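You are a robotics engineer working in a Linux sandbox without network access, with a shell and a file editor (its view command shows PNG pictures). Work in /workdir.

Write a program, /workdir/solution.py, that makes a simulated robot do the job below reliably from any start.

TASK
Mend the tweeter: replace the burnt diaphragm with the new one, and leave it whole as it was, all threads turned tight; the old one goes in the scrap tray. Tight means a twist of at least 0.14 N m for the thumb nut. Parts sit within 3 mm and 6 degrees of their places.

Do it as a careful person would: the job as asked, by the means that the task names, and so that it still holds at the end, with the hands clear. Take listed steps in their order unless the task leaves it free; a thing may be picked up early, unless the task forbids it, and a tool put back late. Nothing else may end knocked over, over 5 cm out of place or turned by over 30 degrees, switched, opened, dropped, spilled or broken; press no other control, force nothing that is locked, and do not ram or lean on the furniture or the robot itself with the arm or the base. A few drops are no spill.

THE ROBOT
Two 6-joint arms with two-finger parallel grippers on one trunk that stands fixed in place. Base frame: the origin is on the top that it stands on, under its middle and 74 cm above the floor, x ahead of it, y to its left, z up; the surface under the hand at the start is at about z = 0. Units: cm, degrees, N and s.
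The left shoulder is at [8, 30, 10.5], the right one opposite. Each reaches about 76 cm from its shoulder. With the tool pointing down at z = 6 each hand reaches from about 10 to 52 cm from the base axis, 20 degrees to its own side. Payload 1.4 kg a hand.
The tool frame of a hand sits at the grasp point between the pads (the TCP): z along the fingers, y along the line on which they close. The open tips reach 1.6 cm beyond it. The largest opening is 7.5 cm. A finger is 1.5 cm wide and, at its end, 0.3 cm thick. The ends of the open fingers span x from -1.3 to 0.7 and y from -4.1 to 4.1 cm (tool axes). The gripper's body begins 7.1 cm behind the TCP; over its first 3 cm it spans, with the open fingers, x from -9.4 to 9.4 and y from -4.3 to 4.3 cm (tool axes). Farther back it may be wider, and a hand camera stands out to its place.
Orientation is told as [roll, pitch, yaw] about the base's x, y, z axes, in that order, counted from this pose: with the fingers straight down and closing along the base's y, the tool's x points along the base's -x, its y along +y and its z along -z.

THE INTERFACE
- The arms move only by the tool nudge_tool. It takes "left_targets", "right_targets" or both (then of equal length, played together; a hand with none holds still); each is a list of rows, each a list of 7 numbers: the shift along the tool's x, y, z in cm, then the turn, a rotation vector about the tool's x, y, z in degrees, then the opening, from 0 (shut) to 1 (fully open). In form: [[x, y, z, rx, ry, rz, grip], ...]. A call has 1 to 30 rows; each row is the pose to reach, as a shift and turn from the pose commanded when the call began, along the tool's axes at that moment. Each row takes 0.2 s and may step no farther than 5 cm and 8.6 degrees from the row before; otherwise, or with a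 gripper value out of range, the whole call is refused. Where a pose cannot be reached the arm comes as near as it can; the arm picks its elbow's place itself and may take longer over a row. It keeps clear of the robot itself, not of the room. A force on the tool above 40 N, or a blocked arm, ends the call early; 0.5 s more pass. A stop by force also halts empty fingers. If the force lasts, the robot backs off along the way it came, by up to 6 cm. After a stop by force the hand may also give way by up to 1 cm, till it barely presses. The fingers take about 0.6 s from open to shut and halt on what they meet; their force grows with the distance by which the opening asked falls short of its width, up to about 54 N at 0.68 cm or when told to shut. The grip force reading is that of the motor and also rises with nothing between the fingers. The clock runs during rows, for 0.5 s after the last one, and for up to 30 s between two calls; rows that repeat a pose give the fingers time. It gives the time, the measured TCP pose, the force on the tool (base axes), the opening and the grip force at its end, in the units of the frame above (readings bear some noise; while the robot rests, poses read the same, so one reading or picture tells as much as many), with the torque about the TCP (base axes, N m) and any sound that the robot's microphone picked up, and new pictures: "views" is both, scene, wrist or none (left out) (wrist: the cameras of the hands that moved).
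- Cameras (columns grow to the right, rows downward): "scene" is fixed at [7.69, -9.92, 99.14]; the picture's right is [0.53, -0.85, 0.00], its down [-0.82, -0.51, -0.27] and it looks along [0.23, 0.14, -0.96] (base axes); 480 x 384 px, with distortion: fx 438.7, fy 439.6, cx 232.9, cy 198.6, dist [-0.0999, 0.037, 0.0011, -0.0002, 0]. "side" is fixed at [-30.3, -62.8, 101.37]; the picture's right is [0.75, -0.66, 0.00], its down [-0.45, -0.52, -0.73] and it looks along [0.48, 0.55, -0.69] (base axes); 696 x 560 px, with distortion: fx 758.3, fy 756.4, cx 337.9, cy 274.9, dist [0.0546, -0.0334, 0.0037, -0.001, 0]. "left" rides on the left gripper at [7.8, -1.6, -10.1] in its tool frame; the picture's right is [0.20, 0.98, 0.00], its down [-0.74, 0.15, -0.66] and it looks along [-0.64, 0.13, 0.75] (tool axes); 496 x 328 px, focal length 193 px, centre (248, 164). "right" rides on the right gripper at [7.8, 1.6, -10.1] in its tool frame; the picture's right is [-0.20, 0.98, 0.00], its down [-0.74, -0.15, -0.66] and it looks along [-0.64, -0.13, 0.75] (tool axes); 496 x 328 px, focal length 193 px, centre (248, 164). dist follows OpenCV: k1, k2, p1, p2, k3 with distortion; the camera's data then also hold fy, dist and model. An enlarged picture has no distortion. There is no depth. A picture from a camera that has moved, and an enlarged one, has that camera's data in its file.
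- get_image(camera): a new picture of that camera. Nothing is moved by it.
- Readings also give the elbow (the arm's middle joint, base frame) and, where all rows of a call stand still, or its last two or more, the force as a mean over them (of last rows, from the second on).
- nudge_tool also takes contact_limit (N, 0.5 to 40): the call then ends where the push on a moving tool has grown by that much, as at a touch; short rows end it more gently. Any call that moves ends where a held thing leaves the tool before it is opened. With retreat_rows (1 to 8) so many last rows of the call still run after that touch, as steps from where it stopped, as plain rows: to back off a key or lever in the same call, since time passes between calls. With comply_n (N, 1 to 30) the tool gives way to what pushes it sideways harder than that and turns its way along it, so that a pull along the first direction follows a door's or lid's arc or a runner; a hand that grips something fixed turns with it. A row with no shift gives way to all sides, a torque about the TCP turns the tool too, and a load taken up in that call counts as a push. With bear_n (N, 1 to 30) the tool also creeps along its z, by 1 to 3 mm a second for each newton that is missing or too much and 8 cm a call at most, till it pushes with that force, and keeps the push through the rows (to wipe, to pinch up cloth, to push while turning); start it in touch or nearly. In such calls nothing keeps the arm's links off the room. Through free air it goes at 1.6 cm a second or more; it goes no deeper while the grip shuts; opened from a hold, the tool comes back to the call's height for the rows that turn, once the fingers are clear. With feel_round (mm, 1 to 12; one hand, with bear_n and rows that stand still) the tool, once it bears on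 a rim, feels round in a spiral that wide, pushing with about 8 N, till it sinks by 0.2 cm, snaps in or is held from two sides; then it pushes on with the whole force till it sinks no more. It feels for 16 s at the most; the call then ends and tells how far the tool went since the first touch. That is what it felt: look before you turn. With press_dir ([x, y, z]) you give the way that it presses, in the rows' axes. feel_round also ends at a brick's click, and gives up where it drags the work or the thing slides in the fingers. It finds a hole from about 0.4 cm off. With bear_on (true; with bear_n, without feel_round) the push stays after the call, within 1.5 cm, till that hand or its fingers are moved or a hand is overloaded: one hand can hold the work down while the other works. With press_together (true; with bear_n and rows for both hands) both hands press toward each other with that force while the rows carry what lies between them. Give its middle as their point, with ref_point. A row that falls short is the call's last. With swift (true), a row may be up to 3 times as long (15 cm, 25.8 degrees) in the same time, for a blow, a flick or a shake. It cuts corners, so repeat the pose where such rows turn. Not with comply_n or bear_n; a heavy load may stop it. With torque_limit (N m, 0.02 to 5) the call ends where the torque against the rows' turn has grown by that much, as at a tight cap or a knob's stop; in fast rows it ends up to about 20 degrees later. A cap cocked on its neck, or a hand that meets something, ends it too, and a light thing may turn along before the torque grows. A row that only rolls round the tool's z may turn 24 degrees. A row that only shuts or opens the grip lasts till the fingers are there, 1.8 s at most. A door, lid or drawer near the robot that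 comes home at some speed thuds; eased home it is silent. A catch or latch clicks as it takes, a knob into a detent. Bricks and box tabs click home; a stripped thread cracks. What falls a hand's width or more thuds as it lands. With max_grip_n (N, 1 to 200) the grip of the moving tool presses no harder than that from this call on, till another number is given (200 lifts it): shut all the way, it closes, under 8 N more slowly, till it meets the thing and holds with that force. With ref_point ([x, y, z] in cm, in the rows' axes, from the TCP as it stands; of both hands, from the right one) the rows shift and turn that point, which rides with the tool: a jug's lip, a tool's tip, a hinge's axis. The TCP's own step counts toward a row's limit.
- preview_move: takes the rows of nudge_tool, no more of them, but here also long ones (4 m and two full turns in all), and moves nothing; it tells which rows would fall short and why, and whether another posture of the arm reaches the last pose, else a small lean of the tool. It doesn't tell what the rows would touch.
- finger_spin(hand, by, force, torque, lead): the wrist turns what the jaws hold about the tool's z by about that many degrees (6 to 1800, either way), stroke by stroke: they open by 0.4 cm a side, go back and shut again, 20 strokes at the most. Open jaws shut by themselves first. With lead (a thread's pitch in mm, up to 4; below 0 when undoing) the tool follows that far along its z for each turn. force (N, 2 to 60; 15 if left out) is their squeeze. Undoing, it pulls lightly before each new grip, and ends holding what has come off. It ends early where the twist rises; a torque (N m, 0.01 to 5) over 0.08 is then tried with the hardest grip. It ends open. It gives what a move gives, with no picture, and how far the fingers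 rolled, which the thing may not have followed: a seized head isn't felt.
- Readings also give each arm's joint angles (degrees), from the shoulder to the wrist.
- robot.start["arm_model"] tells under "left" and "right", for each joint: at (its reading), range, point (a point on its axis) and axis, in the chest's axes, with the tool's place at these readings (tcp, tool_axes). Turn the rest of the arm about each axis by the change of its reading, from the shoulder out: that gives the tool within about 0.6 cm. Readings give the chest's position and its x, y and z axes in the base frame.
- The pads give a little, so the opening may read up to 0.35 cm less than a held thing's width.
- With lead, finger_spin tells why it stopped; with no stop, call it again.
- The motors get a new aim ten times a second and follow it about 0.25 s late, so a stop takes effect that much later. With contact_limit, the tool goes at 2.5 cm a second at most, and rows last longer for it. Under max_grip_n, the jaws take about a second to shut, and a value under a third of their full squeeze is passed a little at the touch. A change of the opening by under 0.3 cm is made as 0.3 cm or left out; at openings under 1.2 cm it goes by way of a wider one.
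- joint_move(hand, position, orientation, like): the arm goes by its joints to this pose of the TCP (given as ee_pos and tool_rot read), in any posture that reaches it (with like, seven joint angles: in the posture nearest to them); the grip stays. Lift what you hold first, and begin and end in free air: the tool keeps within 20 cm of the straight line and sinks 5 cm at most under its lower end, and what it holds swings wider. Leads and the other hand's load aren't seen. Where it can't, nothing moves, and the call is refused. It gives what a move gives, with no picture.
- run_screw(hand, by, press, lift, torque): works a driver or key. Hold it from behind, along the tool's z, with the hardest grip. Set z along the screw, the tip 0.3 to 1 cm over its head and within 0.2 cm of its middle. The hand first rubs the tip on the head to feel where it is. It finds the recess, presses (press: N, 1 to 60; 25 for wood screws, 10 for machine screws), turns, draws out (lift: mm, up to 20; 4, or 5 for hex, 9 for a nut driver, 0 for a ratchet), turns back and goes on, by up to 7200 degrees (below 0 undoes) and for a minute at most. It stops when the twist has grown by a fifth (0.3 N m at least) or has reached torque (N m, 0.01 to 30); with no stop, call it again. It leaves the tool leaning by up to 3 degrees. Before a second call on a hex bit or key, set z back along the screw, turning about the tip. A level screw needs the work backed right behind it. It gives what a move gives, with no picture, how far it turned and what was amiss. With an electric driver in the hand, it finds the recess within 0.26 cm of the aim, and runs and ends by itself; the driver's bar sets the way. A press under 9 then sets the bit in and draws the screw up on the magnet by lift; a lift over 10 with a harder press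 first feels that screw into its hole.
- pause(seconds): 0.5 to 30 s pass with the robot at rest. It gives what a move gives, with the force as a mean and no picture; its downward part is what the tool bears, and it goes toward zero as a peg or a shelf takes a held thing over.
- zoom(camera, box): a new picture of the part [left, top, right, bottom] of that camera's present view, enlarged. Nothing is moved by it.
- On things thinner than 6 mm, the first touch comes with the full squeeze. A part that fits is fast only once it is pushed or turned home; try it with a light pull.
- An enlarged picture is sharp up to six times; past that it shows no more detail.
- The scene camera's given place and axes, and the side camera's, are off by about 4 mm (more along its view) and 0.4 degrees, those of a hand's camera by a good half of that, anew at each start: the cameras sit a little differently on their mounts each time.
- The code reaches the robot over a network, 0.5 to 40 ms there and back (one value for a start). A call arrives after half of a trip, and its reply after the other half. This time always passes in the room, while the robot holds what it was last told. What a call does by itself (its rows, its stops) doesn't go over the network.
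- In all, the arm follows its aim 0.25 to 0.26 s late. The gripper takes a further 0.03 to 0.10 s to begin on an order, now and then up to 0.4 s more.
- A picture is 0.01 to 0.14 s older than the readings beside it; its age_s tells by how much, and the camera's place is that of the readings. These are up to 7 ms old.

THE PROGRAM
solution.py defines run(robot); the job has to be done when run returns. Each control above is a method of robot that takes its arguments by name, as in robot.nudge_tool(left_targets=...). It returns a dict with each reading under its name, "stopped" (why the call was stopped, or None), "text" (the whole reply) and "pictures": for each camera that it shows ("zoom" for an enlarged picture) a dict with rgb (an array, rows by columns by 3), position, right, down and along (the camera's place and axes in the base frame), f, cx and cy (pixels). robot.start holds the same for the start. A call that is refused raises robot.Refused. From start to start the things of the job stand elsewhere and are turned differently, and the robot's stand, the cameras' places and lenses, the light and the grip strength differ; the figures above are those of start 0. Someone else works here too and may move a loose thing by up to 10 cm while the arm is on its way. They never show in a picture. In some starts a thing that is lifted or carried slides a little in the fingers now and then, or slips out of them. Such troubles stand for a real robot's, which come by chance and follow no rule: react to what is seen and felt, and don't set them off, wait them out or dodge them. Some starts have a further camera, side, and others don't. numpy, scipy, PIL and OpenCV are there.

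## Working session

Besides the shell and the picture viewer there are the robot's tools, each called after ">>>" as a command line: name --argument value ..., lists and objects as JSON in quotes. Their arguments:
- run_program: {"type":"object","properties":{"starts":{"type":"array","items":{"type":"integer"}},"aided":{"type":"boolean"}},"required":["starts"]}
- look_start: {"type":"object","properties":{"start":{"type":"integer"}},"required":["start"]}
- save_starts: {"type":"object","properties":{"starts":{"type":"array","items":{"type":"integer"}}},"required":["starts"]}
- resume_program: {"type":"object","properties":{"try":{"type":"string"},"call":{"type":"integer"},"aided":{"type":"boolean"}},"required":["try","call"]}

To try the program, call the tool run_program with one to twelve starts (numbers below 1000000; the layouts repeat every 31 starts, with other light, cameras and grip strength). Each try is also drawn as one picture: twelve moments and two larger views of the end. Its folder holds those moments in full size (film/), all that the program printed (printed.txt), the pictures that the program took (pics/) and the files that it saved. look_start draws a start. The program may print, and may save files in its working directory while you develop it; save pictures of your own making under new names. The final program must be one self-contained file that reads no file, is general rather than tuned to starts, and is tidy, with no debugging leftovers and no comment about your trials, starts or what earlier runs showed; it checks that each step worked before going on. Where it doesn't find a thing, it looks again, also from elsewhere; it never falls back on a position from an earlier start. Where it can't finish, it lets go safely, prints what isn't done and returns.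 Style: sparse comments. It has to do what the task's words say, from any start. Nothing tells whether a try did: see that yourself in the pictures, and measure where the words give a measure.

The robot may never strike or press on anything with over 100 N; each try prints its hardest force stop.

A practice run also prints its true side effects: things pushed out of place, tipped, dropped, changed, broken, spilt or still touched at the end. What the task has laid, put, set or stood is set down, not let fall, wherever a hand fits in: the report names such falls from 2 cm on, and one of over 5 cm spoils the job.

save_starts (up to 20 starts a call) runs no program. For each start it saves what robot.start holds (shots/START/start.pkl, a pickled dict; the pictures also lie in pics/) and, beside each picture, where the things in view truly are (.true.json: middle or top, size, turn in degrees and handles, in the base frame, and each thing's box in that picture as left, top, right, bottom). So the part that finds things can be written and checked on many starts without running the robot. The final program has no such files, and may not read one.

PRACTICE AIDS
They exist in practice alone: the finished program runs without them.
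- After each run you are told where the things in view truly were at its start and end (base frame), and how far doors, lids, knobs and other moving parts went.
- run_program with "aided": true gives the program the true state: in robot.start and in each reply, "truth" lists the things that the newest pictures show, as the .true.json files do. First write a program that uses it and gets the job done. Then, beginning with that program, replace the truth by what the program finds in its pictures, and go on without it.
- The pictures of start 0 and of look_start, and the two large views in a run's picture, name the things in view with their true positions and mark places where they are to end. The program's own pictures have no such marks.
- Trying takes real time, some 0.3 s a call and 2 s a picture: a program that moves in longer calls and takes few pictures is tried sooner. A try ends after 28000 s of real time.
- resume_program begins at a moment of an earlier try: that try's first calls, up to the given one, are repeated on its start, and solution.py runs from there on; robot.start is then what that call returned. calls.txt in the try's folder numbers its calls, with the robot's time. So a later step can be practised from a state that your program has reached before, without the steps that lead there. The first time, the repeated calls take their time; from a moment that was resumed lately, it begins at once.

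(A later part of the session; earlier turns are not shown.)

```bash
cd /workdir; cat src/c_arm.py src/d_move.py src/e_parts.py
```

```text
# ---------------------------------------------------------------- arms

MOUNTS = {'left': pose([7.83, -1.62, -10.07], turn([-34.345, -27.975, 74.704])),
          'right': pose([7.82, 1.62, -10.07], turn([-29.494, -36.257, 96.824]))}
OPEN = 7.5


class Rig:
    """The robot with its latest readings."""

    def __init__(self, robot):
        self.robot = robot
        self.state = robot.start
        self.lenses = {name: View(picture) for name, picture in robot.start['pictures'].items()}

    def call(self, name, **args):
        try:
            self.state = getattr(self.robot, name)(**args)
        except self.robot.Refused as refusal:
            raise Trouble(f'a move was refused: {refusal}') from refusal
        dev_call(self, name, args)  #DEV
        return self.state

    def picture(self, camera):
        return View(self.robot.get_image(camera=camera)['pictures'][camera])

    def enlarge(self, camera, points):
        """An enlarged picture that holds these points of the camera's frame."""
        lens = self.lenses[camera]
        uv = np.clip(lens.pixels(np.asarray(points, float)), 0, lens.size)
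        size = lens.size * np.clip(((uv.max(0) - uv.min(0)) / lens.size).max(), 1 / 6, 0.98)
        corner = np.clip((uv.max(0) + uv.min(0) - size) / 2, 0, lens.size - size)
        box = [int(k) for k in (*corner, *(corner + size))]
        return View(self.robot.zoom(camera=camera, box=box)['pictures']['zoom'])


class FixedCamera:
    def __init__(self, rig, name, arms):
        self.rig, self.name, self.arms = rig, name, arms

    def look(self, points=None):
        """A picture of these points, the arms marked as hiding what lies behind them."""
        view = (self.rig.picture(self.name) if points is None
                else self.rig.enlarge(self.name, apply(inv(self.rig.lenses[self.name].pose), points)))
        for arm in self.arms:
            T, _, joints = arm.chain.links(arm.joints)
            balls = [np.r_[around(joint, 6.5, 3.5), around(joint, 3.5, 6.5)] for joint in joints]
            for a, b in zip(balls, [*balls[1:], apply(T, hand_points(OPEN))]):
                view.hide(apply(inv(view.pose), np.r_[a, b]))
        return view


class Arm:
    """One arm. Its poses are true ones: the readings, corrected by what its camera has seen."""

    def __init__(self, rig, side):
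        self.rig, self.side = rig, side
        self.chain = Chain(rig.robot.start, side)
        self.mount = MOUNTS[side]
        self.state, self.reading = None, None
        self.bias = (rig.lenses[side].pose @ inv(self.mount))[:3, 3] - self.value('ee_pos')
        self.opening = OPEN
        self.sightings = []
        self.error = np.zeros(9)
        self.rest = np.zeros(6)
        self.calibrated = False
        self.load, self.grip = None, 0.0

    def value(self, name):
        return np.array(self.rig.state[f'{self.side}_{name}'], float)

    @property
    def gap(self):
        return float(self.value('finger_gap'))

    @property
    def joints(self):
        return self.value('joint angles')[Chain.USED]

    @property
    def read(self):
        if self.state is not self.rig.state:
            roll, pitch, yaw = self.value('tool_rot')
            R = turn([0, 0, yaw]) @ turn([0, pitch, 0]) @ turn([roll, 0, 0]) @ downward(0)
            self.state, self.reading = self.rig.state, pose(self.value('ee_pos') + self.bias, R)
        return self.reading

    def modelled(self, q, error):
        """True minus read pose, from the joints' zero errors and a shift of the arm's foot."""
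        miss = between(self.chain.forward(q)[0], self.chain.forward(q + error[:6])[0])
        return miss + np.r_[error[6:], 0, 0, 0]

    def offset(self, q):
        miss = self.modelled(q, self.error)
        if self.sightings:
            apart = (q - self.sightings[-1][0]) / [15, 15, 15, 20, 20, 70]
            miss = miss + self.rest * np.exp(-apart @ apart)
        return miss

    @property
    def pose(self):
        return moved(self.read, self.offset(self.joints))

    @property
    def eye(self):
        return self.pose @ self.mount

    def learn(self, true):
        """Take in a true pose that was seen at the present readings."""
        q, miss = self.joints, between(self.read, true)
        self.sightings = [s for s in self.sightings if np.abs(s[0] - q).max() > 4] + [(q, miss)]
        weight = 1 / np.array([0.1, 0.1, 0.1, 0.35, 0.35, 0.3])
        for _ in range(2):
            rows = [np.diag(1 / np.array([1.5, 1.2, 1.2, 2.5, 2.5, 3, 0.6, 0.6, 0.4]))]
            sides = [-rows[0] @ self.error]
            for at, seen in self.sightings:
                J = self.chain.forward(at + self.error[:6])[1]
                rows.append(weight[:, None] * np.c_[J, np.eye(6)[:, :3]])
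                sides.append(weight * (seen - self.modelled(at, self.error)))
            self.error = self.error + np.linalg.lstsq(np.vstack(rows), np.concatenate(sides), rcond=None)[0]
        self.rest = miss - self.modelled(q, self.error)

    def joints_for(self, T):
        q = self.chain.solve(moved(T, -self.error[6:]))
        return None if q is None else q - self.error[:6]

    def slack(self, T):
        return self.chain.slack(self.joints_for(T))

    def pose_for(self, q):
        return moved(self.chain.forward(q + self.error[:6])[0], self.error[6:])

    def reading_for(self, T):
        q = self.joints_for(T)
        return moved(T, -self.offset(self.joints if q is None else q))

    def bearing(self, point):
        dx, dy = point[:2] - self.chain.foot
        return np.degrees(np.arctan2(dy, dx))

    def play(self, steps, openings=(), **options):
        """Rows of shift and turn in the base's axes, from where the hand is. Tells what stopped them."""
        R, rows = self.read[:3, :3], []
        for k, step in enumerate(steps):
            self.opening = openings[k] if k < len(openings) else self.opening
            rows.append([*map(float, np.r_[step[:3] @ R, step[3:] @ R]), float(self.opening / OPEN)])
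        stopped = self.rig.call('nudge_tool', views='none', **{f'{self.side}_targets': rows}, **options)['stopped']
        if self.load and (stopped or self.gap < self.grip - 0.4):
            self.rig.call('pause', seconds=1.0)
            if self.gap < max(0.6, self.grip - 1.2):
                part, self.load = self.load, None
                part.lose(self.pose @ part.held)
                raise Trouble(f'the {part.name} slipped out of the fingers')
        return stopped

    def follow(self, path, openings=(), **options):
        """Along these poses, the first of which is taken to be the present one."""
        readings = [self.reading_for(T) for T in path]
        return self.play([between(readings[0], T) for T in readings[1:]], openings, **options)

    def shift(self, step, pace=2.0, **options):
        step = np.r_[step, np.zeros(6 - len(step))]
        rows = int(max(length(step[:3]) / pace, length(step[3:]) / 8)) + 1
        calls = (rows - 1) // 20 + 1
        n = -(-rows // calls)
        return any(self.play([step / calls * k / n for k in range(1, n + 1)], **options) for _ in range(calls))

    def settle(self, goal, within=0.08, turned=0.6, tries=5, pace=2.0):
        """Straight to a pose, corrected until the hand rests there."""
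        force = self.value('force')
        for _ in range(tries):
            miss = between(self.pose, goal)
            if length(miss[:3]) < within and length(miss[3:]) < turned:
                return
            stopped = self.shift(miss, pace, contact_limit=18)
            left = length(between(self.pose, goal)[:3])
            pressed = length(self.value('force') - force) > 16
            if left > max(0.6 * length(miss[:3]), within if pressed else 0.45):
                if not stopped:
                    self.shift(-miss, pace)
                raise Trouble('the hand is blocked')

    def rise(self, height, pace):
        """Straight up, as far as the arm reaches."""
        while height > 0.3 and self.slack(raised(self.pose, height)) < 0:
            height -= 0.3
        self.shift([0, 0, height], pace)

    def press(self, force, rows=3, **options):
        """Straight down until the hand bears with this force."""
        down = [float(k) for k in -self.pose[2, :3]]
        return self.play([np.zeros(6)] * rows, bear_n=force, press_dir=down, **options)

    def fingers(self, opening, **options):
        self.play([np.zeros(6)] * 2, [opening], **options)
        return self.gap

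    def look(self, points=None, at_load=False):
        """A picture of these points, the hand and its load marked as hiding what lies behind them."""
        view = (self.rig.picture(self.side) if points is None
                else self.rig.enlarge(self.side, apply(inv(self.eye), points)))
        self.state, self.reading = self.rig.state, view.pose @ inv(MOUNTS[self.side])
        for sign in (-1, 1):
            slices = [[(x, sign * (self.gap / 2 + y), z) for x in (far, near) for y in (0, thick)]
                      for z, far, near, thick in FINGER_SLICES]
            for a, b in zip(slices, slices[1:]):
                view.hide(apply(inv(self.mount), a + b), 0.12)
        view.hide(apply(inv(self.mount), PALM), 0.12)
        view.pose = self.eye
        if self.load and not at_load:
            view.hide_shape(self.load.shape, self.pose @ self.load.held)
        return view

    def find_fingertips(self):
        """Correct the camera's place on the hand by the outlines of the open fingers."""
        if self.calibrated:
            return True
        to_camera = inv(MOUNTS[self.side])
        points = np.vstack([np.linspace(a, b, n + 2)[1:-1] for a, b, n in FINGER_EDGES]) + [0, self.gap / 2, 0]
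        along = np.vstack([np.tile(np.subtract(b, a), (n, 1)) for a, b, n in FINGER_EDGES])
        shifts = np.mgrid[-0.7:0.7:0.03, -0.7:0.7:0.03, -1:1:0.1].reshape(3, 20, -1).T
        fingers, score = [], 0
        for sign in (-1, 1):
            X = apply(to_camera, points * [1, sign, 1])
            view = self.rig.enlarge(self.side, np.r_[X + 0.6, X - 0.6])
            N = view.pixels(X + 0.001 * (along * [1, sign, 1]) @ to_camera[:3, :3].T) - view.pixels(X)
            N = sign * N[:, ::-1] * [-1, 1] / np.linalg.norm(N, axis=1, keepdims=True)
            bright = np.log(view.image.max(2) + 10)
            slope = np.dstack([cv2.Sobel(bright, cv2.CV_32F, 1, 0), cv2.Sobel(bright, cv2.CV_32F, 0, 1)]) / 8
            blurred = cv2.GaussianBlur(slope, (0, 0), 2)
            for point, normal in zip(X, N):
                score = score + np.clip(sample(blurred, view.pixels(point + shifts)) @ normal, -0.03, 0.03)
            fingers.append((view, X, N, slope))
        shift = shifts.reshape(-1, 3)[score.argmax()]
        for reach in (9, 7, 7):
            steps = np.arange(-reach, reach + 0.1, 0.25)
            rows, misses, found = [], [], []
            for view, X, N, slope in fingers:
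                X = X + shift
                rise = (sample(slope, view.pixels(X)[:, None] + steps[:, None] * N[:, None]) * N[:, None]).sum(2)
                rows.append(np.c_[N, -(N * X[:, :2]).sum(1) / X[:, 2]] * view.f[0] / X[:, 2:])
                misses.append(steps[rise.argmax(1)])
                found.append(rise.max(1) > 0.015)
            J, miss, found = np.vstack(rows), np.concatenate(misses), np.concatenate(found)
            step = np.zeros(3)
            for _ in range(5):
                weight = found / ((reach / 4) ** 2 + (miss - J @ step) ** 2)
                step = np.linalg.solve(J.T @ (weight[:, None] * J) + np.eye(3), J.T @ (weight * miss))
            shift += step
        share = (found & (np.abs(miss) < 3.5)).reshape(2, -1).mean(1).min()
        log('tips', self.side, shift, share)  #DEV
        if share > 0.6 and length(shift) < 1.3:
            self.mount = inv(moved(to_camera, shift))
            self.calibrated = True
        return self.calibrated


# ---------------------------------------------------------------- room to move

def block(x, y, z, spacing):
    axes = [np.linspace(a, b, int((b - a) / spacing) + 2) for a, b in (x, y, z)]
    grid = np.stack(np.meshgrid(*axes), -1).reshape(-1, 3)
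    return grid[((grid == grid.min(0)) | (grid == grid.max(0))).any(1)]


def finger_points():
    points = []
    for a, b, n in zip(FINGER_SLICES, FINGER_SLICES[1:], (7, 9)):
        for z, far, near, thick in np.linspace(a, b, n):
            points += [(x, y, z) for x in np.linspace(far, near, 7) for y in (0, thick)]
    return np.array(points)


LOOSE_Z = 4.2
FINGER = finger_points()
BODY = np.r_[block((-9.4, 1.5), (-4.5, 4.5), (-13, -5.6), 2), block((6, 9.5), (-3.3, 3.3), (-12, -8.3), 1.7)]


def hand_points(gap):
    finger = FINGER + [0, gap / 2, 0]
    return np.r_[finger, finger * [1, -1, 1], BODY]


def distance(points, drums):
    """Least distance from the points to these upright cylinders."""
    aside = np.hypot(points[:, :1] - drums[:, 0], points[:, 1:2] - drums[:, 1]) - drums[:, 2]
    above = points[:, 2:] - drums[:, 4]
    return float(np.where((aside > 0) & (above > 0), np.hypot(aside, above), np.maximum(aside, above)).min())


def placed(shape, T):
    """Upright cylinders that hold the shape where it stands."""
    shape = np.array(shape, float)
    ends = np.stack([apply(T, shape[:, [0, 1, k]]) for k in (3, 4)])
    radius = np.hypot(shape[:, 2], np.linalg.norm(ends[1, :, :2] - ends[0, :, :2], axis=1) / 2)
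    rise = shape[:, 2] * np.hypot(T[2, 0], T[2, 1])
    return np.c_[ends.mean(0)[:, :2], radius, ends[..., 2].min(0) - rise, ends[..., 2].max(0) + rise]


def within_reach(arm, T):
    """The pose, leant outward as far as the arm needs."""
    out = np.radians(arm.bearing(T[:3, 3]))
    for lean in range(0, 45, 3):
        leant = moved(T, [0, 0, 0, lean * np.sin(out), -lean * np.cos(out), 0])
        if arm.slack(leant) > 2:
            return leant
    return None


def line(A, B, pace):
    step = between(A, B)
    n = int(max(length(step[:3]) / pace, length(step[3:]) / 7.5)) + 1
    return [moved(A, step * k / n) for k in range(1, n + 1)]


def route(arm, goal, room, pace):
    """Poses to the goal by the lowest way that is free and passes over all loose things."""
    start = arm.pose
    margin = min(1.0, room(start), room(goal)) - 0.2
    for height in np.arange(min(start[2, 3], goal[2, 3]), 32, 0.75):
        a, b = [T if T[2, 3] >= height else within_reach(arm, raised(T, height - T[2, 3])) for T in (start, goal)]
        if a is None or b is None or min(room(a, LOOSE_Z), room(b, LOOSE_Z)) < 1.2:
            continue
        qa, qb = arm.joints_for(a), arm.joints_for(b)
        if qa is None or qb is None:
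            continue
        middle = [arm.pose_for(q) for q in np.linspace(qa, qb, len(line(a, b, 0.8 * pace)) + 1)]
        if any(room(T, LOOSE_Z) < 1.1 for T in middle):
            continue
        knots = [start, *middle, goal]
        path = [T for A, B in zip(knots, knots[1:]) if length(between(A, B)) > 0.05 for T in line(A, B, pace)]
        if all(room(T) >= margin for T in path):
            path = [start, *path[:-1]]
            return [*path, *line(path[-1], goal, 1.2), goal, goal]
    return None


# ---------------------------------------------------------------- parts

PITCH, THREAD = 0.08, 0.5
LOW_LEANS = range(-30, 41, 10)


def toppled(T):
    return tilt_of(T) > 45


def righted(held):
    """The most upright attitude that a hand near the board can give to what it holds."""
    best = min((pose(R=downward(0, lean)) @ held for lean in LOW_LEANS), key=tilt_of)
    return pose(R=best[:3, :3]) if tilt_of(best) > 10 else pose()


class Part:
    """A loose part. Its frame lies in the face on which it sits on the tweeter.

    width, spread, force: of the fingers on it, around it, and their squeeze.
    tips, grip: heights of the fingertips and of the grasp; depth: how far it slides into its seat.
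    patch: radii of its colour and of what is around it; tilts, spins: how it may lie after a fall.
    """

    def __init__(self, name, shape, material, seat, width, spread, force, tips, grip, depth, patch, tilts, spins=(0,)):
        self.name, self.shape, self.material, self.seat = name, shape, material, pose(seat)
        self.width, self.spread, self.force = width, spread, force
        self.tips, self.grip, self.depth = tips, grip, depth
        self.patch, self.tilts, self.spins = patch, tilts, spins
        self.points = shape_points(shape)
        self.radius = np.hypot(*self.points[:, :2].T).max()
        self.pivot = (0, 0, self.points[:, 2].max() * 0.6)
        self.pose, self.held, self.last = self.seat, None, None
        self.mounted, self.tightened, self.misses = True, 0, 0

    def lose(self, last):
        self.pose, self.held, self.last = None, None, last
        self.mounted, self.tightened = False, 0

    def standing(self, T, z):
        """T, raised or lowered till the part's lowest point is at this height."""
        return raised(T, z - apply(T, self.points)[:, 2].min())

    def attitudes(self, point):
        """The poses that the part may have with its middle at this point."""
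        heading = 0 if self.last is None else heading_of(self.last)
        tilts = [(0, 0)] + [(tilt, way) for tilt in self.tilts for way in range(0, 360 if tilt < 180 else 1, 45)]
        turns = [turn(turn([0, 0, way]) @ [tilt, 0, 0]) for tilt, way in tilts]
        return [pose(point, R @ turn([0, 0, heading + spin])) @ inv(pose(self.pivot)) for R in turns for spin in self.spins]

    def poised(self, T, yaw):
        """T, turned so that the hand that holds the part there has this yaw."""
        return moved(T, [0, 0, 0, 0, 0, yaw - yaw_of(T @ inv(self.held))])

    def grasp(self, T, yaw, lean):
        """Tool pose that holds the part standing at T."""
        if self.held is not None:
            return self.poised(T, yaw) @ inv(self.held)
        if toppled(T):
            R, middle = downward(yaw, lean), apply(T, [0, 0, self.grip])
            middle[2] = max(middle[2], apply(T, self.points)[:, 2].min() + 0.95)
            return pose(middle - R @ [0, 0, TIP - 0.45], R)
        cos, sin = np.cos(np.radians(lean)), np.sin(np.radians(lean))
        R = T[:3, :3] @ downward(yaw - heading_of(T), lean)
        inside = [-0.05, 0, TIP - (self.grip - self.tips - 0.6 * sin) / cos]
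        return pose(apply(T, [0, 0, self.grip]) - R @ inside, R)


def thumb_nut(k):
    return Part(f'thumb nut {k + 1}', NUT, BRASS, STUDS[k] + [0, 0, BOSS_Z], width=1.8, spread=3.2, force=30,
                tips=0.36, grip=0.95, depth=0.6, patch=(0, 0.8, 1.3), tilts=(58, 90, 180))


def diaphragm(name):
    return Part(name, DIAPHRAGM, RED, (0, 0, PLATE_Z), width=5.6, spread=6.9, force=20,
                tips=0.15, grip=0.6, depth=0.6, patch=(2, 3, 3.3), tilts=(22, 55))


def back_cover():
    return Part('back cover', COVER, BLUE, (0, 0, PLATE_Z), width=3.0, spread=4.8, force=45,
                tips=2.5, grip=3.15, depth=3.3, patch=(0, 3.6, 4.8), tilts=(22, 65), spins=(0, 40, -40))
```

```bash
cd /workdir; cat src/f_bench.py
```

```text
# ---------------------------------------------------------------- the bench

class Bench:
    """What is known of the things on the bench, and the ways between them."""

    def __init__(self, robot):
        self.rig = Rig(robot)
        self.arms = [Arm(self.rig, side) for side in MOUNTS]
        self.cameras = [FixedCamera(self.rig, name, self.arms) for name in self.rig.lenses if name not in MOUNTS]
        self.old, self.new = diaphragm('burnt diaphragm'), diaphragm('new diaphragm')
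        self.new.lose(None)
        self.cover, self.nuts = back_cover(), [thumb_nut(k) for k in range(3)]
        self.parts = [self.old, self.new, self.cover, *self.nuts]
        self.tweeter, self.located, self.tray = pose(), False, None
        self.bare, self.far_edge = np.zeros(GRID.shape[:2], bool), np.inf
        self.fixtures = drum(8, 0, 20, IRON) + [drum(7, 0, 22, IRON, 0, (*arm.chain.foot, 0))[0] for arm in self.arms]
        self.active = self.main = self.arms[0]
        self.scrapped = self.inspected = False

    def home(self, part):
        return self.tweeter @ part.seat

    def on_tweeter(self, part):
        return part.pose is not None and apply(part.pose, part.points)[:, 2].max() > PLATE_Z

    def in_tray(self, part):
        if part.pose is None or self.tray is None:
            return False
        x, y, z = apply(inv(self.tray) @ part.pose, part.pivot)
        return bool((np.abs([x, y]) < TRAY / 2 - 1.5).all() and z < TRAY_RIM)

    def nearest(self, point):
        return sorted(self.arms, key=lambda arm: length(arm.chain.foot - point[:2]))

    def shape(self):
        """The tweeter with the parts that are on it."""
        shape = MAGNET + SEAT + POSTS
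        for part in self.parts:
            if part.mounted:
                shape = shape + lifted(part.shape, (inv(self.tweeter) @ part.pose)[:3, 3])
        return shape

    def obstacles(self, skip=None):
        things = [(self.fixtures, pose()), (MAGNET + POSTS, self.tweeter), (TRAY_WALLS, self.tray)]
        things += [(part.shape, part.pose) for part in self.parts if part is not skip]
        if self.cover.pose is None and self.cover.held is None:
            things.append((drum(6, 0, 13.8, BLUE), self.tweeter))
        return np.vstack([placed(shape, T) for shape, T in things if T is not None])

    def room(self, gap, load=None, skip=None, level=-np.inf):
        """A function that tells the hand's clearance. The fingers may come near what is below level."""
        drums, cloud = self.obstacles(skip), hand_points(gap)
        high = drums[drums[:, 4] > level]
        if load is not None:
            cloud = np.r_[apply(load.held, load.points), cloud]

        def clearance(T, floor=BOARD_Z):
            points = apply(T, cloud)
            body = points[-len(BODY):]
            behind_board = (self.far_edge + 0.8 + 0.55 * points[:, 2] - points[:, 0]).min()
            lowest = (body if level > -np.inf else points)[:, 2].min()
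            return min(distance(points, high), distance(body, drums), lowest - floor, behind_board)
        return clearance

    def travel(self, arm, goal):
        path = route(arm, goal, self.room(arm.gap, arm.load), 2.5 if arm.load else 3.5)
        if path is None:
            raise Trouble('there is no free way for the hand')
        log('travel', arm.side, len(path), goal[:3, 3], max(T[2, 3] for T in path))  #DEV
        for k in range(0, len(path) - 1, 28):
            if arm.follow(path[k:k + 29]):
                raise Trouble('the hand was stopped on its way')

    def aloft(self, arm, bearing, radius, z):
        """Take the hand to this place around the arm's foot; bearing counts outward."""
        bearing = bearing * np.sign(arm.chain.foot[1])
        place = np.r_[arm.chain.foot, z] + turn([0, 0, bearing]) @ [radius, 0, 0]
        goal = within_reach(arm, pose(place, downward(bearing, 15)))
        if length(between(arm.pose, goal)[:3]) > 4:
            self.travel(arm, goal)

    def retire(self, arm):
        self.aloft(arm, 60, 32, 15)

    def wake(self, arm):
        if arm is not self.active:
            self.retire(self.active)
            self.active = arm

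    def face(self, arm, point, aside=0):
        """Bring the hand's camera near this point, if it can get there."""
        room = self.room(arm.gap, arm.load)
        for far, lean in ((far, lean) for far in (8.5, 11, 14) for lean in range(10, 61, 5)):
            R = downward(arm.bearing(point) + aside, lean)
            T = pose(point - far * R[:, 2], R)
            if arm.slack(T) > 4 and room(T) > 3.5:
                self.wake(arm)
                self.travel(arm, T)
                return True
        return False


class Eyes(Bench):
    """Finding things and measuring where they are."""

    def surveys(self):
        """Cameras that overlook the bench: the fixed ones, then each hand's from several places."""
        for arm in self.arms:
            self.retire(arm)
        yield self.cameras
        for arm in sorted(self.arms, key=lambda arm: arm is not self.active):
            for bearing in (-50, -20, 10):
                self.wake(arm)
                self.aloft(arm, bearing, 22, 20)
                yield [arm]
            for aside in (70, -70) if self.located else ():
                if self.face(arm, apply(self.tweeter, [0, 0, 9]), aside):
                    yield [arm]

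    def candidates(self, material, heights, radii, least, near=None, hidden=()):
        """Camera and place of each patch that may be the thing. heights: on the board, then on the tweeter."""
        tried = []
        for eyes in self.surveys():
            found = []
            for eye in eyes:
                view = eye.look()
                for view in [view] if near is None or eye in self.arms else [view, eye.look(around(near, 13, 4))]:
                    for shape, T in hidden:
                        view.hide_shape(shape, T, 0.5 if eye in self.arms else 0.9)
                    found += [(contrast, point, eye) for z in heights
                              for contrast, point in view.patches(material, z, radii, least)
                              if point[0] < self.far_edge + 2.5
                              and (z == heights[0] or length(point[:2] - self.tweeter[:2, 3]) < 7)]
                    log('R patches', material, [(round(float(f[0]), 2), f[1]) for f in found if f[2] is eye][-6:], snap(view, 'survey', material))  #DEV
            before = len(tried)
            for _, point, eye in sorted(found, key=lambda patch: -patch[0]):
                if len(tried) < before + 4 and sum(length(point - other) < 2 for other in tried) < 2:
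                    tried.append(point)
                    yield eye, point

    def find_tweeter(self):
        radius, z, reach = (3.6, 9.0, 2.5) if self.cover.mounted else (5.2, PLATE_Z, 0)
        for eye, point in self.candidates(BLUE, [z], (0, radius, radius + 1.2), 0.12):
            view = eye.look(around(point, 8, 3))
            guesses = [upright(point * [1, 1, 0], heading_of(self.tweeter) + yaw) for yaw in (0, 30, 60, -30)]
            T, share = view.match(self.shape(), guesses, BLUE, reach, [1, 1, 0.05, 0.2, 0.2, 15], (0, 0, 8), 1.0)
            log('R tweeter', share, T[:3, 3], heading_of(T), snap(view, 'tweeter', point))  #DEV
            if share > 0.5:
                break
        else:
            raise Trouble('the tweeter is nowhere to be seen')
        T = upright(T[:3, 3] * [1, 1, 0], heading_of(T))
        for part in self.parts:
            if part.mounted:
                part.pose = T @ inv(self.tweeter) @ part.pose
        self.tweeter, self.located, self.main = T, True, self.nearest(T[:3, 3])[0]
        self.bare[:] = False
        for eye in self.cameras:
            self.map_board(eye)

    def map_board(self, eye):
        """Add what this camera shows of the bare board around the tweeter."""
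        view = eye.look()
        view.hide_shape(self.shape(), self.tweeter)
        beside = np.abs(np.linalg.norm(GRID - self.tweeter[:2, 3], axis=2) - 10) < 3
        bare = cv2.morphologyEx(np.uint8(view.like(beside)[0]), cv2.MORPH_OPEN, np.ones((5, 5))) | self.bare
        regions = cv2.connectedComponents(bare)[1]
        self.bare = regions == 1 + np.bincount(regions[beside], minlength=2)[1:].argmax()
        if self.bare.sum() * CELL ** 2 > 300:
            self.far_edge = max(np.percentile(GRID[self.bare][:, 0], 99.5), self.tweeter[0, 3] + 9)
        log('R board', self.far_edge - self.tweeter[0, 3], self.bare.sum() * CELL ** 2, snap(view, 'board', self.tweeter)); cv2.imwrite('bare.png', np.uint8(self.bare) * 255)  #DEV

    def rule_out(self, point, radius, cells=True):
        self.bare &= ~(cells & (np.linalg.norm(GRID - point[:2], axis=2) < radius))

    def is_bare(self, arm, point, radius):
        """Look whether the board is still bare around this point."""
        view = arm.look()
        view.hide_shape(self.shape(), self.tweeter)
        alike, shown = view.like(self.bare)
        near = np.linalg.norm(GRID - point[:2], axis=2) < radius
        covered = cv2.morphologyEx(np.uint8(self.bare & shown & ~alike), cv2.MORPH_OPEN, np.ones((3, 3))) > 0
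        log('R bare', (covered & near).sum(), (shown & near).sum(), near.sum(), snap(view, 'bare', point, radius, self.bare))  #DEV
        if (covered & near).sum() * CELL ** 2 < 0.8:
            return True
        self.rule_out(point, radius + 4, covered)
        return False

    def see_tray(self, eye, guesses):
        """Look for the tray near these poses."""
        view = eye.look()
        T, _, share = max((view.fill(TRAY_BOX, T, BRASS) for T in guesses), key=lambda result: result[1])
        log('R tray', share, T[:3, 3], heading_of(T), snap(view, 'tray', T))  #DEV
        self.tray = T if share > 0.6 else None
        return self.tray is not None

    def find_tray(self):
        for eye, point in self.candidates(BRASS, [BOARD_Z + 1.7], (0, 5, 8), 0.1):
            if self.see_tray(eye, [upright([*point[:2], BOARD_Z], yaw) for yaw in (0, 45, 90, 135)]):
                return
        raise Trouble('the scrap tray is nowhere to be seen')

    def whereabouts(self, part, hidden):
        """Places where a lost part may lie."""
        middle = part.pivot[2] - part.points[:, 2].min()
        near = None if part.last is None else np.r_[part.last[:2, 3], BOARD_Z + middle]
        if near is not None and length(near[:2] - self.home(part)[:2, 3]) < 1.5:
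            yield apply(self.home(part), part.pivot)
        elif near is not None and part.last[2, 3] < LOOSE_Z:
            yield near
        heights = [BOARD_Z + middle, PLATE_Z + middle]
        for _, point in self.candidates(part.material, heights, part.patch, 0.05, near, hidden):
            yield point

    def find(self, part):
        """Look for a loose part, and tell it from other things by a close picture."""
        alike = [other for other in self.parts if other.pose is not None and other.material == part.material]
        hidden = [(other.shape, other.pose) for other in alike]
        hidden += [(TRAY_WALLS + drum(6, 0, 1, BRASS), self.tray)] * (part in self.nuts)

        def is_other(point):
            return any(length(point - apply(other.pose, other.pivot)) < 1.4 * part.radius for other in alike)

        for k, point in enumerate(self.whereabouts(part, hidden)):
            asides = np.roll([0, 55, -55], k + part.misses)
            if is_other(point) or not any(self.face(arm, point, aside) for arm in self.nearest(point) for aside in asides):
                continue
            view = self.active.look(around(point, part.radius + 2.5))
            for shape, T in hidden:
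                view.hide_shape(shape, T, 0.15)
            T, share = view.search(part.shape, part.attitudes(point), part.material, part.pivot)
            log('R find', part.name, share, apply(T, part.pivot), tilt_of(T), snap(view, 'find', part.name, point))  #DEV
            if share > 0.55 and not is_other(apply(T, part.pivot)):
                part.pose = self.examine(self.active, part, T, 0.5)
            if part.pose is not None:
                off = inv(self.home(part)) @ part.pose
                if part in self.nuts and length(off[:2, 3]) < 0.5 and abs(off[2, 3]) < 1.2 and tilt_of(off) < 20:
                    part.pose, part.mounted = raised(self.home(part), np.clip(off[2, 3], 0, THREAD)), True
                return
        raise Trouble(f'the {part.name} is nowhere to be seen')

    def sight(self, arm, wide=False):
        """Correct the arm's pose by a picture of the tweeter."""
        shape, middle = self.shape(), (0, 0, 8)
        view = arm.look(around(apply(self.tweeter, middle), 8.5 if wide else 6.3, 2))
        for part in self.parts:
            if self.on_tweeter(part) and not part.mounted:
                view.hide_shape(part.shape, part.pose)
        T = inv(view.pose) @ self.tweeter
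        if wide:
            T = view.slide(shape, T, BLUE, 3.5, middle) if self.cover.mounted else T
            T, share = view.fit(shape, T, [2, 2, 2, 6, 6, 6], (30, 24, 20, 16, 12, 9, 7, 4, 3), middle)
        else:
            spread = np.array([0.3, 0.3, 0.3, 1, 1, 1]) / (3 if arm.load else 1)
            T, share = view.fit(shape, T, spread, (12, 8, 5, 3), middle)
        true = self.tweeter @ inv(T) @ inv(arm.mount)
        log('R sight', arm.side, share, between(arm.pose, true), snap(view, 'tw', T, shape))  #DEV
        if share > 0.55:
            arm.learn(true)
        return share > 0.55

    def register(self, arm):
        if not self.sight(arm):
            self.located = False
            for arm in self.arms:
                arm.sightings = []
            raise Trouble('the tweeter is not where it was')

    def calibrate(self, arm):
        for aside in (0, 40, -40):
            if (self.face(arm, apply(self.tweeter, [0, 0, 9]), aside) and arm.find_fingertips()
                    and self.sight(arm, wide=True) and self.sight(arm)):
                return self.map_board(arm)
        arm.sightings, self.located = [], False
        raise Trouble(f'the {arm.side} hand does not see the tweeter')

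    def examine(self, arm, part, T, reach=1.0):
        """The pose of a part that stands near T, or None."""
        middle, eye = apply(T, part.pivot), arm.eye[:3, 3]
        view = arm.look(around(middle, part.radius + reach))
        in_front = [row for row in self.obstacles(part)[len(self.fixtures):]
                    if middle[2] + 0.5 < row[4] < STUD_Z + 1 and length(row[[0, 1, 4]] - eye) < length(middle - eye) - 0.5]
        view.hide_shape(in_front, pose())
        seen, share = view.match(part.shape, [T], part.material, reach, [0.5, 0.5, 0.5, 4, 4, 5], part.pivot)
        log('R exam', part.name, share, between(T @ pose(part.pivot), seen @ pose(part.pivot)), snap(view, 'ex', part.name, T))  #DEV
        if share < 0.55:
            return None
        if tilt_of(seen) < (9 if part in self.nuts else 3):
            return upright(apply(seen, part.pivot) - part.pivot, heading_of(seen))
        return seen

    def in_hand(self, arm):
        """Correct the held part's place in the hand."""
        part = arm.load
        for reach, spread in ((0, [0.15, 0.15, 0.15, 3, 3, 3]), (0.8, [0.5, 0.5, 0.5, 12, 12, 12])):
            T = arm.pose @ part.held
            view = arm.look(around(apply(T, part.pivot), part.radius + 0.2 + reach, 0.7), at_load=True)
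            seen, share = view.match(part.shape, [T], part.material, reach, spread, part.pivot, 0.25 + reach / 4)
            log('R inhand', part.name, share, between(T @ pose(part.pivot), seen @ pose(part.pivot)), snap(view, 'held', part.name, arm.mount, part.held))  #DEV
            if share > 0.6:
                part.held = inv(arm.pose) @ seen
                return
```

```bash
cd /workdir; cat src/g_hands.py; cat exp/guard.py exp/drop.py
```

```text
# ---------------------------------------------------------------- handling

ROLLS = np.arange(-90, 91, 7.5)
STANDOFF = 4.5


class Hands(Eyes):
    """Taking parts up, carrying them and setting them down."""

    def merits(self, arm, part, T, yaws, lean=None):
        """How well the hand is placed at each yaw on the part standing at T."""
        lowest, fingers = apply(T, part.points)[:, 2].min(), hand_points(part.spread)
        room = self.room(part.spread, skip=part, level=lowest + 0.25 if toppled(T) else T[2, 3] + part.tips - 0.05)
        loose = part.held is None
        rise = part.depth + 1 if T[2, 3] > PLATE_Z - 1 else 2.5
        favourite = (0, 60, -60)[part.misses % 3]
        merits = np.full(len(yaws), -np.inf)
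        for k, yaw in enumerate(yaws):
            G = part.grasp(T, yaw, lean)
            if loose and (0.15 < abs(G[:3, 1] @ T[:3, 2]) < 0.98 or apply(G, fingers)[:, 2].min() < lowest + 0.05):
                continue
            slack = arm.slack(G)
            slack = min(slack, arm.slack(raised(G, rise)) + 1) if slack > 2.5 else slack
            clear = min(room(raised(G, h)) for h in (0, 1.5, 3)) if slack > 2.5 else 0
            if clear > 0.25:
                roll = wrap(yaw - arm.bearing(G[:3, 3]))
                merits[k] = 4 * np.sqrt(min(clear, 2.0)) + 0.15 * min(slack, 8) - abs(roll - favourite) / 60
                merits[k] -= tilt_of(righted(inv(G) @ T)) / 6 if loose and toppled(T) else 0
        return merits

    def plan(self, part, goal=None):
        """Arm, lean and yaw with which the part is best taken up and brought to the goal; None if with none."""
        plans = []
        for arm in self.arms:
            yaws = arm.bearing(part.pose[:3, 3]) + ROLLS
            for lean in LOW_LEANS if toppled(part.pose) else (10, 15, 20, 25, 30, 36):
                merits = self.merits(arm, part, part.pose, yaws, lean)
                if goal is not None and merits.max() > -np.inf:
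                    if part is self.cover:
                        merits += self.merits(arm, part, goal, yaws + heading_of(goal) - heading_of(part.pose), lean)
                    else:
                        ahead = arm.bearing(goal[:3, 3])
                        beyond = moved(goal, turn([0, 0, ahead]) @ [1.2 * (part is self.old), 0, 0])
                        merits += self.merits(arm, part, goal, ahead + ROLLS, lean).max()
                        merits -= 3 * (arm.slack(part.grasp(beyond, ahead, lean)) < 2.5)
                merit = merits.max() - (lean / (40 if toppled(part.pose) else 18)) ** 2
                plans.append((merit + (arm is self.main) + (arm is self.active) / 2, arm, lean, yaws[merits.argmax()]))
        best = max(plans, key=lambda plan: plan[0])
        return best[1:] if best[0] > -np.inf else None

    def poise(self, arm, T):
        """T, turned as it suits the hand that holds the part, and the merit of that."""
        yaws = arm.bearing(T[:3, 3]) + ROLLS
        merits = self.merits(arm, arm.load, T, yaws)
        return arm.load.poised(T, yaws[merits.argmax()]), merits.max()

    def hover(self, arm, G, height=STANDOFF):
        above = within_reach(arm, raised(G, height))
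        if above is None:
            raise Trouble('the hand cannot reach there')
        self.travel(arm, above)

    def confirm(self, arm, part, reach=1.0):
        """Measure the part's place again; how far off it was."""
        if part.mounted:
            self.register(arm)
            return 0.0
        before, part.pose = part.pose, self.examine(arm, part, part.pose, reach)
        if part.pose is None:
            part.misses += 1
            part.lose(before)
            raise Trouble(f'the {part.name} is not where it was')
        return max(length(between(before, part.pose)[:2]), 2 * length(before[:3, 2] - part.pose[:3, 2]))

    def pushes(self, part):
        """Arm, first pose and way of each push of the shut fingers that frees the part, the best first."""
        middle, lowest = apply(part.pose, part.pivot), apply(part.pose, part.points)[:, 2].min()
        drums, room = self.obstacles(part), self.room(0, skip=part, level=0)
        ways = {heading: turn([0, 0, heading]) @ [1, 0, 0] for heading in range(0, 360, 15)}
        for heading in sorted(ways, key=lambda heading: -distance((middle + 4 * ways[heading])[None], drums)):
            way = ways[heading] * (part.radius + 4)
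            for arm, lean, side, aside in product(self.nearest(middle), (10, -5, 25, -15), (90, -90), (0, 0.5, -0.5)):
                R = downward(heading + side, lean)
                tip = np.r_[middle[:2], lowest + 0.6] + turn([0, 0, heading]) @ [-part.radius - 1, aside, 0]
                G = pose(tip - TIP * R[:, 2], R)
                poses = [moved(G, way * share) for share in np.linspace(0, 1, 6)]
                if all(room(T) > 0.15 for T in [*poses, raised(G, 3)]) and all(arm.slack(T) > 3 for T in poses):
                    yield arm, G, way

    def dislodge(self, part):
        """Push a part on the board that is too cramped to be taken."""
        arm, G, way = next(self.pushes(part), [None] * 3)
        if arm is None or self.on_tweeter(part):
            return
        log('R push', part.name, arm.side, G[:3, 3] - self.tweeter[:3, 3], way)  #DEV
        self.wake(arm)
        arm.fingers(0, max_grip_n=10)
        self.hover(arm, G)
        self.sight(arm)
        arm.settle(G, 0.15, 1.0, pace=1)
        arm.shift(way, 0.5, contact_limit=10)
        arm.shift(-way / length(way) / 2)
        part.lose(moved(part.pose, way * 0.7))

    def take(self, part, goal=None):
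        """Close a hand on the part and lift it; that hand's arm."""
        for _ in range(3):
            plan = self.plan(part, goal) or self.plan(part)
            if plan is None:
                self.dislodge(part)
                raise Trouble(f'no hand could take the {part.name} where it lay')
            arm, lean, yaw = plan
            log('R plan', part.name, arm.side, lean, yaw - arm.bearing(part.pose[:3, 3]))  #DEV
            self.wake(arm)
            arm.fingers(part.spread)
            self.hover(arm, part.grasp(part.pose, yaw, lean))
            if self.confirm(arm, part, 2.2) < 0.7:
                break
        arm.settle(raised(part.grasp(part.pose, yaw, lean), 1.5), 0.25, 0.8, pace=1.5)
        self.confirm(arm, part)
        for _ in range(2):
            arm.settle(part.grasp(part.pose, yaw, lean), 0.1, 0.7, pace=1)
            if self.confirm(arm, part) < 0.2:
                break
        log('R took', part.name, between(part.grasp(part.pose, yaw, lean), arm.pose))  #DEV
        arm.fingers(0, max_grip_n=part.force)
        self.expect_grip(arm, part)
        rise = part.depth + 1 if self.on_tweeter(part) else 1.5
        self.lift(arm, part, inv(arm.pose) @ part.pose, rise)
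        return arm

    def expect_grip(self, arm, part):
        if abs(arm.gap - part.width) > (0.7 if toppled(part.pose) else 0.45):
            part.misses += 1
            part.lose(part.pose)
            arm.fingers(max(part.spread, arm.gap + 0.5))
            raise Trouble(f'the fingers missed the {part.name}')

    def lift(self, arm, part, held, rise):
        arm.load, part.held, part.pose = part, held, None
        part.mounted, part.tightened = False, 0
        arm.grip = arm.gap
        arm.rise(rise, 0.6)
        self.in_hand(arm)

    def let_go(self, arm, T):
        part, arm.load = arm.load, None
        part.pose, part.held = T, None
        arm.fingers(part.spread)
        arm.rise(2.5, 1.3)

    def set_down(self, arm, T):
        part = arm.load
        self.in_hand(arm)
        arm.settle(raised(T @ inv(part.held), 0.9), 0.2, 1.0)
        for force in (3, 4, 5):
            before = arm.pose[2, 3]
            arm.press(force, 8)
            log('R down', part.name, between(T, arm.pose @ part.held))  #DEV
            if force > 3 and before - arm.pose[2, 3] < 0.15:
                break
        above = (arm.pose @ part.held)[2, 3] - T[2, 3]
        if above > 0.75:
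            self.rule_out(T[:3, 3], part.radius)
            raise Trouble(f'something lies under the {part.name}')
        self.let_go(arm, raised(T, above))
        if tilt_of(T) > 5:
            part.lose(T)
        else:
            self.confirm(arm, part)

    def spots(self, arm, part, drums, near):
        """Places on the bare board for the part: first those with room to spare, nearest first."""
        clear = cv2.distanceTransform(np.uint8(self.bare), cv2.DIST_L2, 5)[::5, ::5] * CELL
        wanted = max(part.radius + 0.5, 3)
        places, cramped = GRID[::5, ::5][clear > 0.72 * wanted], clear[clear > 0.72 * wanted] < wanted
        for k in np.argsort(np.linalg.norm(places - near[:2], axis=1) + 15 * cramped):
            place = np.r_[places[k], 0]
            if (distance(place[None], drums) > part.radius + (1 if part is self.cover else 2.5)
                    and length(places[k] - arm.chain.foot) < 55):
                yield place

    def cover_spot(self, near):
        """An obstacle that keeps room on the board for the cover."""
        arm, cover = self.main, self.cover
        for place in self.spots(arm, cover, self.obstacles(), near):
            T = cover.standing(pose(place), BOARD_Z)
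            if self.merits(arm, cover, T, arm.bearing(place) + ROLLS[::3], 10).max() > 5:
                return [[*place[:2], cover.radius + 0.5, 0, LOOSE_Z]]
        return []

    def spot(self, arm):
        """Where the held part is best put aside."""
        part, drums, middle = arm.load, self.obstacles(), self.tweeter[:3, 3]
        inward = turn([0, 0, arm.bearing(middle)]) @ [-1, 0, 0]
        if self.cover.mounted and not self.new.mounted:
            drums = np.vstack([drums, *self.cover_spot(middle + 8 * inward)])
        attitude = part.standing(righted(part.held), BOARD_Z)
        best = None, -np.inf
        for k, place in enumerate(self.spots(arm, part, drums, (arm.pose @ part.held)[:3, 3] + 2 * inward)):
            best = max(best, self.poise(arm, moved(attitude, place)), key=lambda option: option[1])
            if best[1] > 6 - k / 20:
                break
        if best[0] is None:
            raise Trouble(f'there is no room to put the {part.name} down')
        log('R spot', part.name, best[0][:3, 3] - self.tweeter[:3, 3], tilt_of(best[0]), best[1], k)  #DEV
        return best[0]

    def park(self, arm):
        """Put the held part down on the board."""
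        for _ in range(5):
            T = self.spot(arm)
            self.hover(arm, T @ inv(arm.load.held))
            if self.is_bare(arm, T[:3, 3], max(arm.load.radius, 2.2)):
                return self.set_down(arm, T)
        raise Trouble(f'no bare place is seen for the {arm.load.name}')

    def height(self, arm, T):
        """How far the held part is above T, by fresh pictures."""
        self.sight(arm)
        self.in_hand(arm)
        return (arm.pose @ arm.load.held)[2, 3] - T[2, 3]

    def enter(self, arm, T):
        """Slide the held part straight down into its seat T."""
        part = arm.load
        for attempt in range(4):
            for within in (0.2, 0.06):
                arm.settle(raised(T @ inv(part.held), part.depth + 0.25 + 2 * within), within, 6 * within)
                self.height(arm, T)
            arm.settle(raised(T @ inv(part.held), part.depth + 0.25), 0.05, 0.4, 6)
            log('R above', part.name, between(raised(T, part.depth), arm.pose @ part.held))  #DEV
            arm.shift([0, 0, -0.8], pace=0.2)
            sunk = part.depth - self.height(arm, T)
            log('R enter', part.name, between(raised(T, part.depth), arm.pose @ part.held), arm.value('force'))  #DEV
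            if sunk < 0.3 and attempt:
                arm.press(6, 3, feel_round=3)
                sunk = part.depth - self.height(arm, T)
                log('R felt', part.name, between(raised(T, part.depth), arm.pose @ part.held), self.rig.state['stopped'])  #DEV
            if sunk > 0.3:
                break
            arm.shift([0, 0, 1.0])
        else:
            part.misses += 1
            raise Trouble(f'the {part.name} does not enter its seat')
        for height in np.arange(part.depth - 1.3, 0.2, -0.85):
            arm.settle(raised(T @ inv(part.held), height), 0.3, 2, tries=1, pace=0.5)
        for force in (4, 8):
            arm.press(force, 6)
            height = self.height(arm, T)
            log('R seated', part.name, between(T, arm.pose @ part.held))  #DEV
            if height < 0.2:
                return
        raise Trouble(f'the {part.name} does not go home')

    def sits(self, arm, part, play=0.0):
        """Look whether the part is in its seat, or at most this much above it."""
        T = part.pose
        self.register(arm)
        seen = self.examine(arm, part, T)
        if seen is None:
            return False
        off = inv(self.home(part)) @ seen
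        log('R sits', part.name, off[:3, 3], tilt_of(off))  #DEV
        return length(off[:2, 3]) < 0.25 and off[2, 3] < 0.22 + play and tilt_of(off) < 4 + 12 * play
_run=run
def run(robot):
    try: _run(robot)
    except Exception as e:
        import traceback; log('R CRASH',traceback.format_exc()); print('CRASH',repr(e)[:80])
DROPS=dict(p=0.4,most=4,tr=.4,tw=0,names=('nut','cover','diaphragm'))
_travel=Bench.travel
_D=dict(n=0,rng=None,seen=set())
def travel(self,arm,goal):
    if _D['rng'] is None: _D['rng']=np.random.default_rng(int(abs(sum(self.rig.robot.start['left_ee_pos'])*1000+sum(self.rig.robot.start['right_ee_pos'])*37000))+DROPS.get('seed',0))
    rng=_D['rng']; part=arm.load
    key=(part.name,self.new.mounted) if part else None
    if part is None or key in _D['seen'] or _D['n']>=DROPS['most'] or not any(n in part.name for n in DROPS['names']): return _travel(self,arm,goal)
    _D['seen'].add(key)
    if rng.random()>DROPS['p']: return _travel(self,arm,goal)
    path=route(arm,goal,self.room(arm.gap,arm.load),2.5)
    k=int(rng.integers(0,max(1,min(len(path)-3,13))))
    _D['n']+=1; log('R DROP',part.name,k,len(path),(path[k]@part.held)[:3,3]-self.tweeter[:3,3])
    p=path[:k+3]; w=min(7.5,part.width+1.0)
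    try: arm.follow(p+[p[-1]]*6,[0]*k+[w]*3+[0])
    finally: side_shot(self.rig,self.tweeter[:3,3]+[0,0,3],16,'drop')
    log('R NODROP'); return _travel(self,arm,goal)
Bench.travel=travel
_r2=run
def run(robot):
    import builtins
    P=builtins.print; out=[]
    globals()['print']=lambda *a,**k:(P(*a,**k) if 'file' in k else out.append(str(a[0])))
    _r2(robot); P(len(out)-1,'troubles;',out[-1][:100])

_adv=Job.advance
def advance(self):
    rng=_D['rng']
    if rng is not None and self.located and self.tray is not None and all(p.pose is not None for p in self.parts):
        u=rng.random()
        if u<DROPS.get('tw',0) and 'tw' not in _D['seen']:
            _D['seen'].add('tw'); a=rng.uniform(0,7); d=rng.uniform(2,8)
            T=moved(self.tweeter,[d*np.cos(a),d*np.sin(a),0,0,0,rng.uniform(-15,15)]); log('R DROP fake tweeter',between(self.tweeter,T))
            for p in self.parts:
                if p.mounted: p.pose=T@inv(self.tweeter)@p.pose
            self.tweeter=T
        if not self.cover.mounted and not self.scrapped and 'tr' not in _D['seen']:
            _D['seen'].add('tr')
            if rng.random()<DROPS.get('tr',0):
                a=rng.uniform(0,7); d=rng.uniform(4,10); self.tray=moved(self.tray,[d*np.cos(a),d*np.sin(a),0,0,0,rng.uniform(-20,20)]); log('R DROP fake tray',d*np.cos(a),d*np.sin(a))
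    return _adv(self)
Job.advance=advance
```

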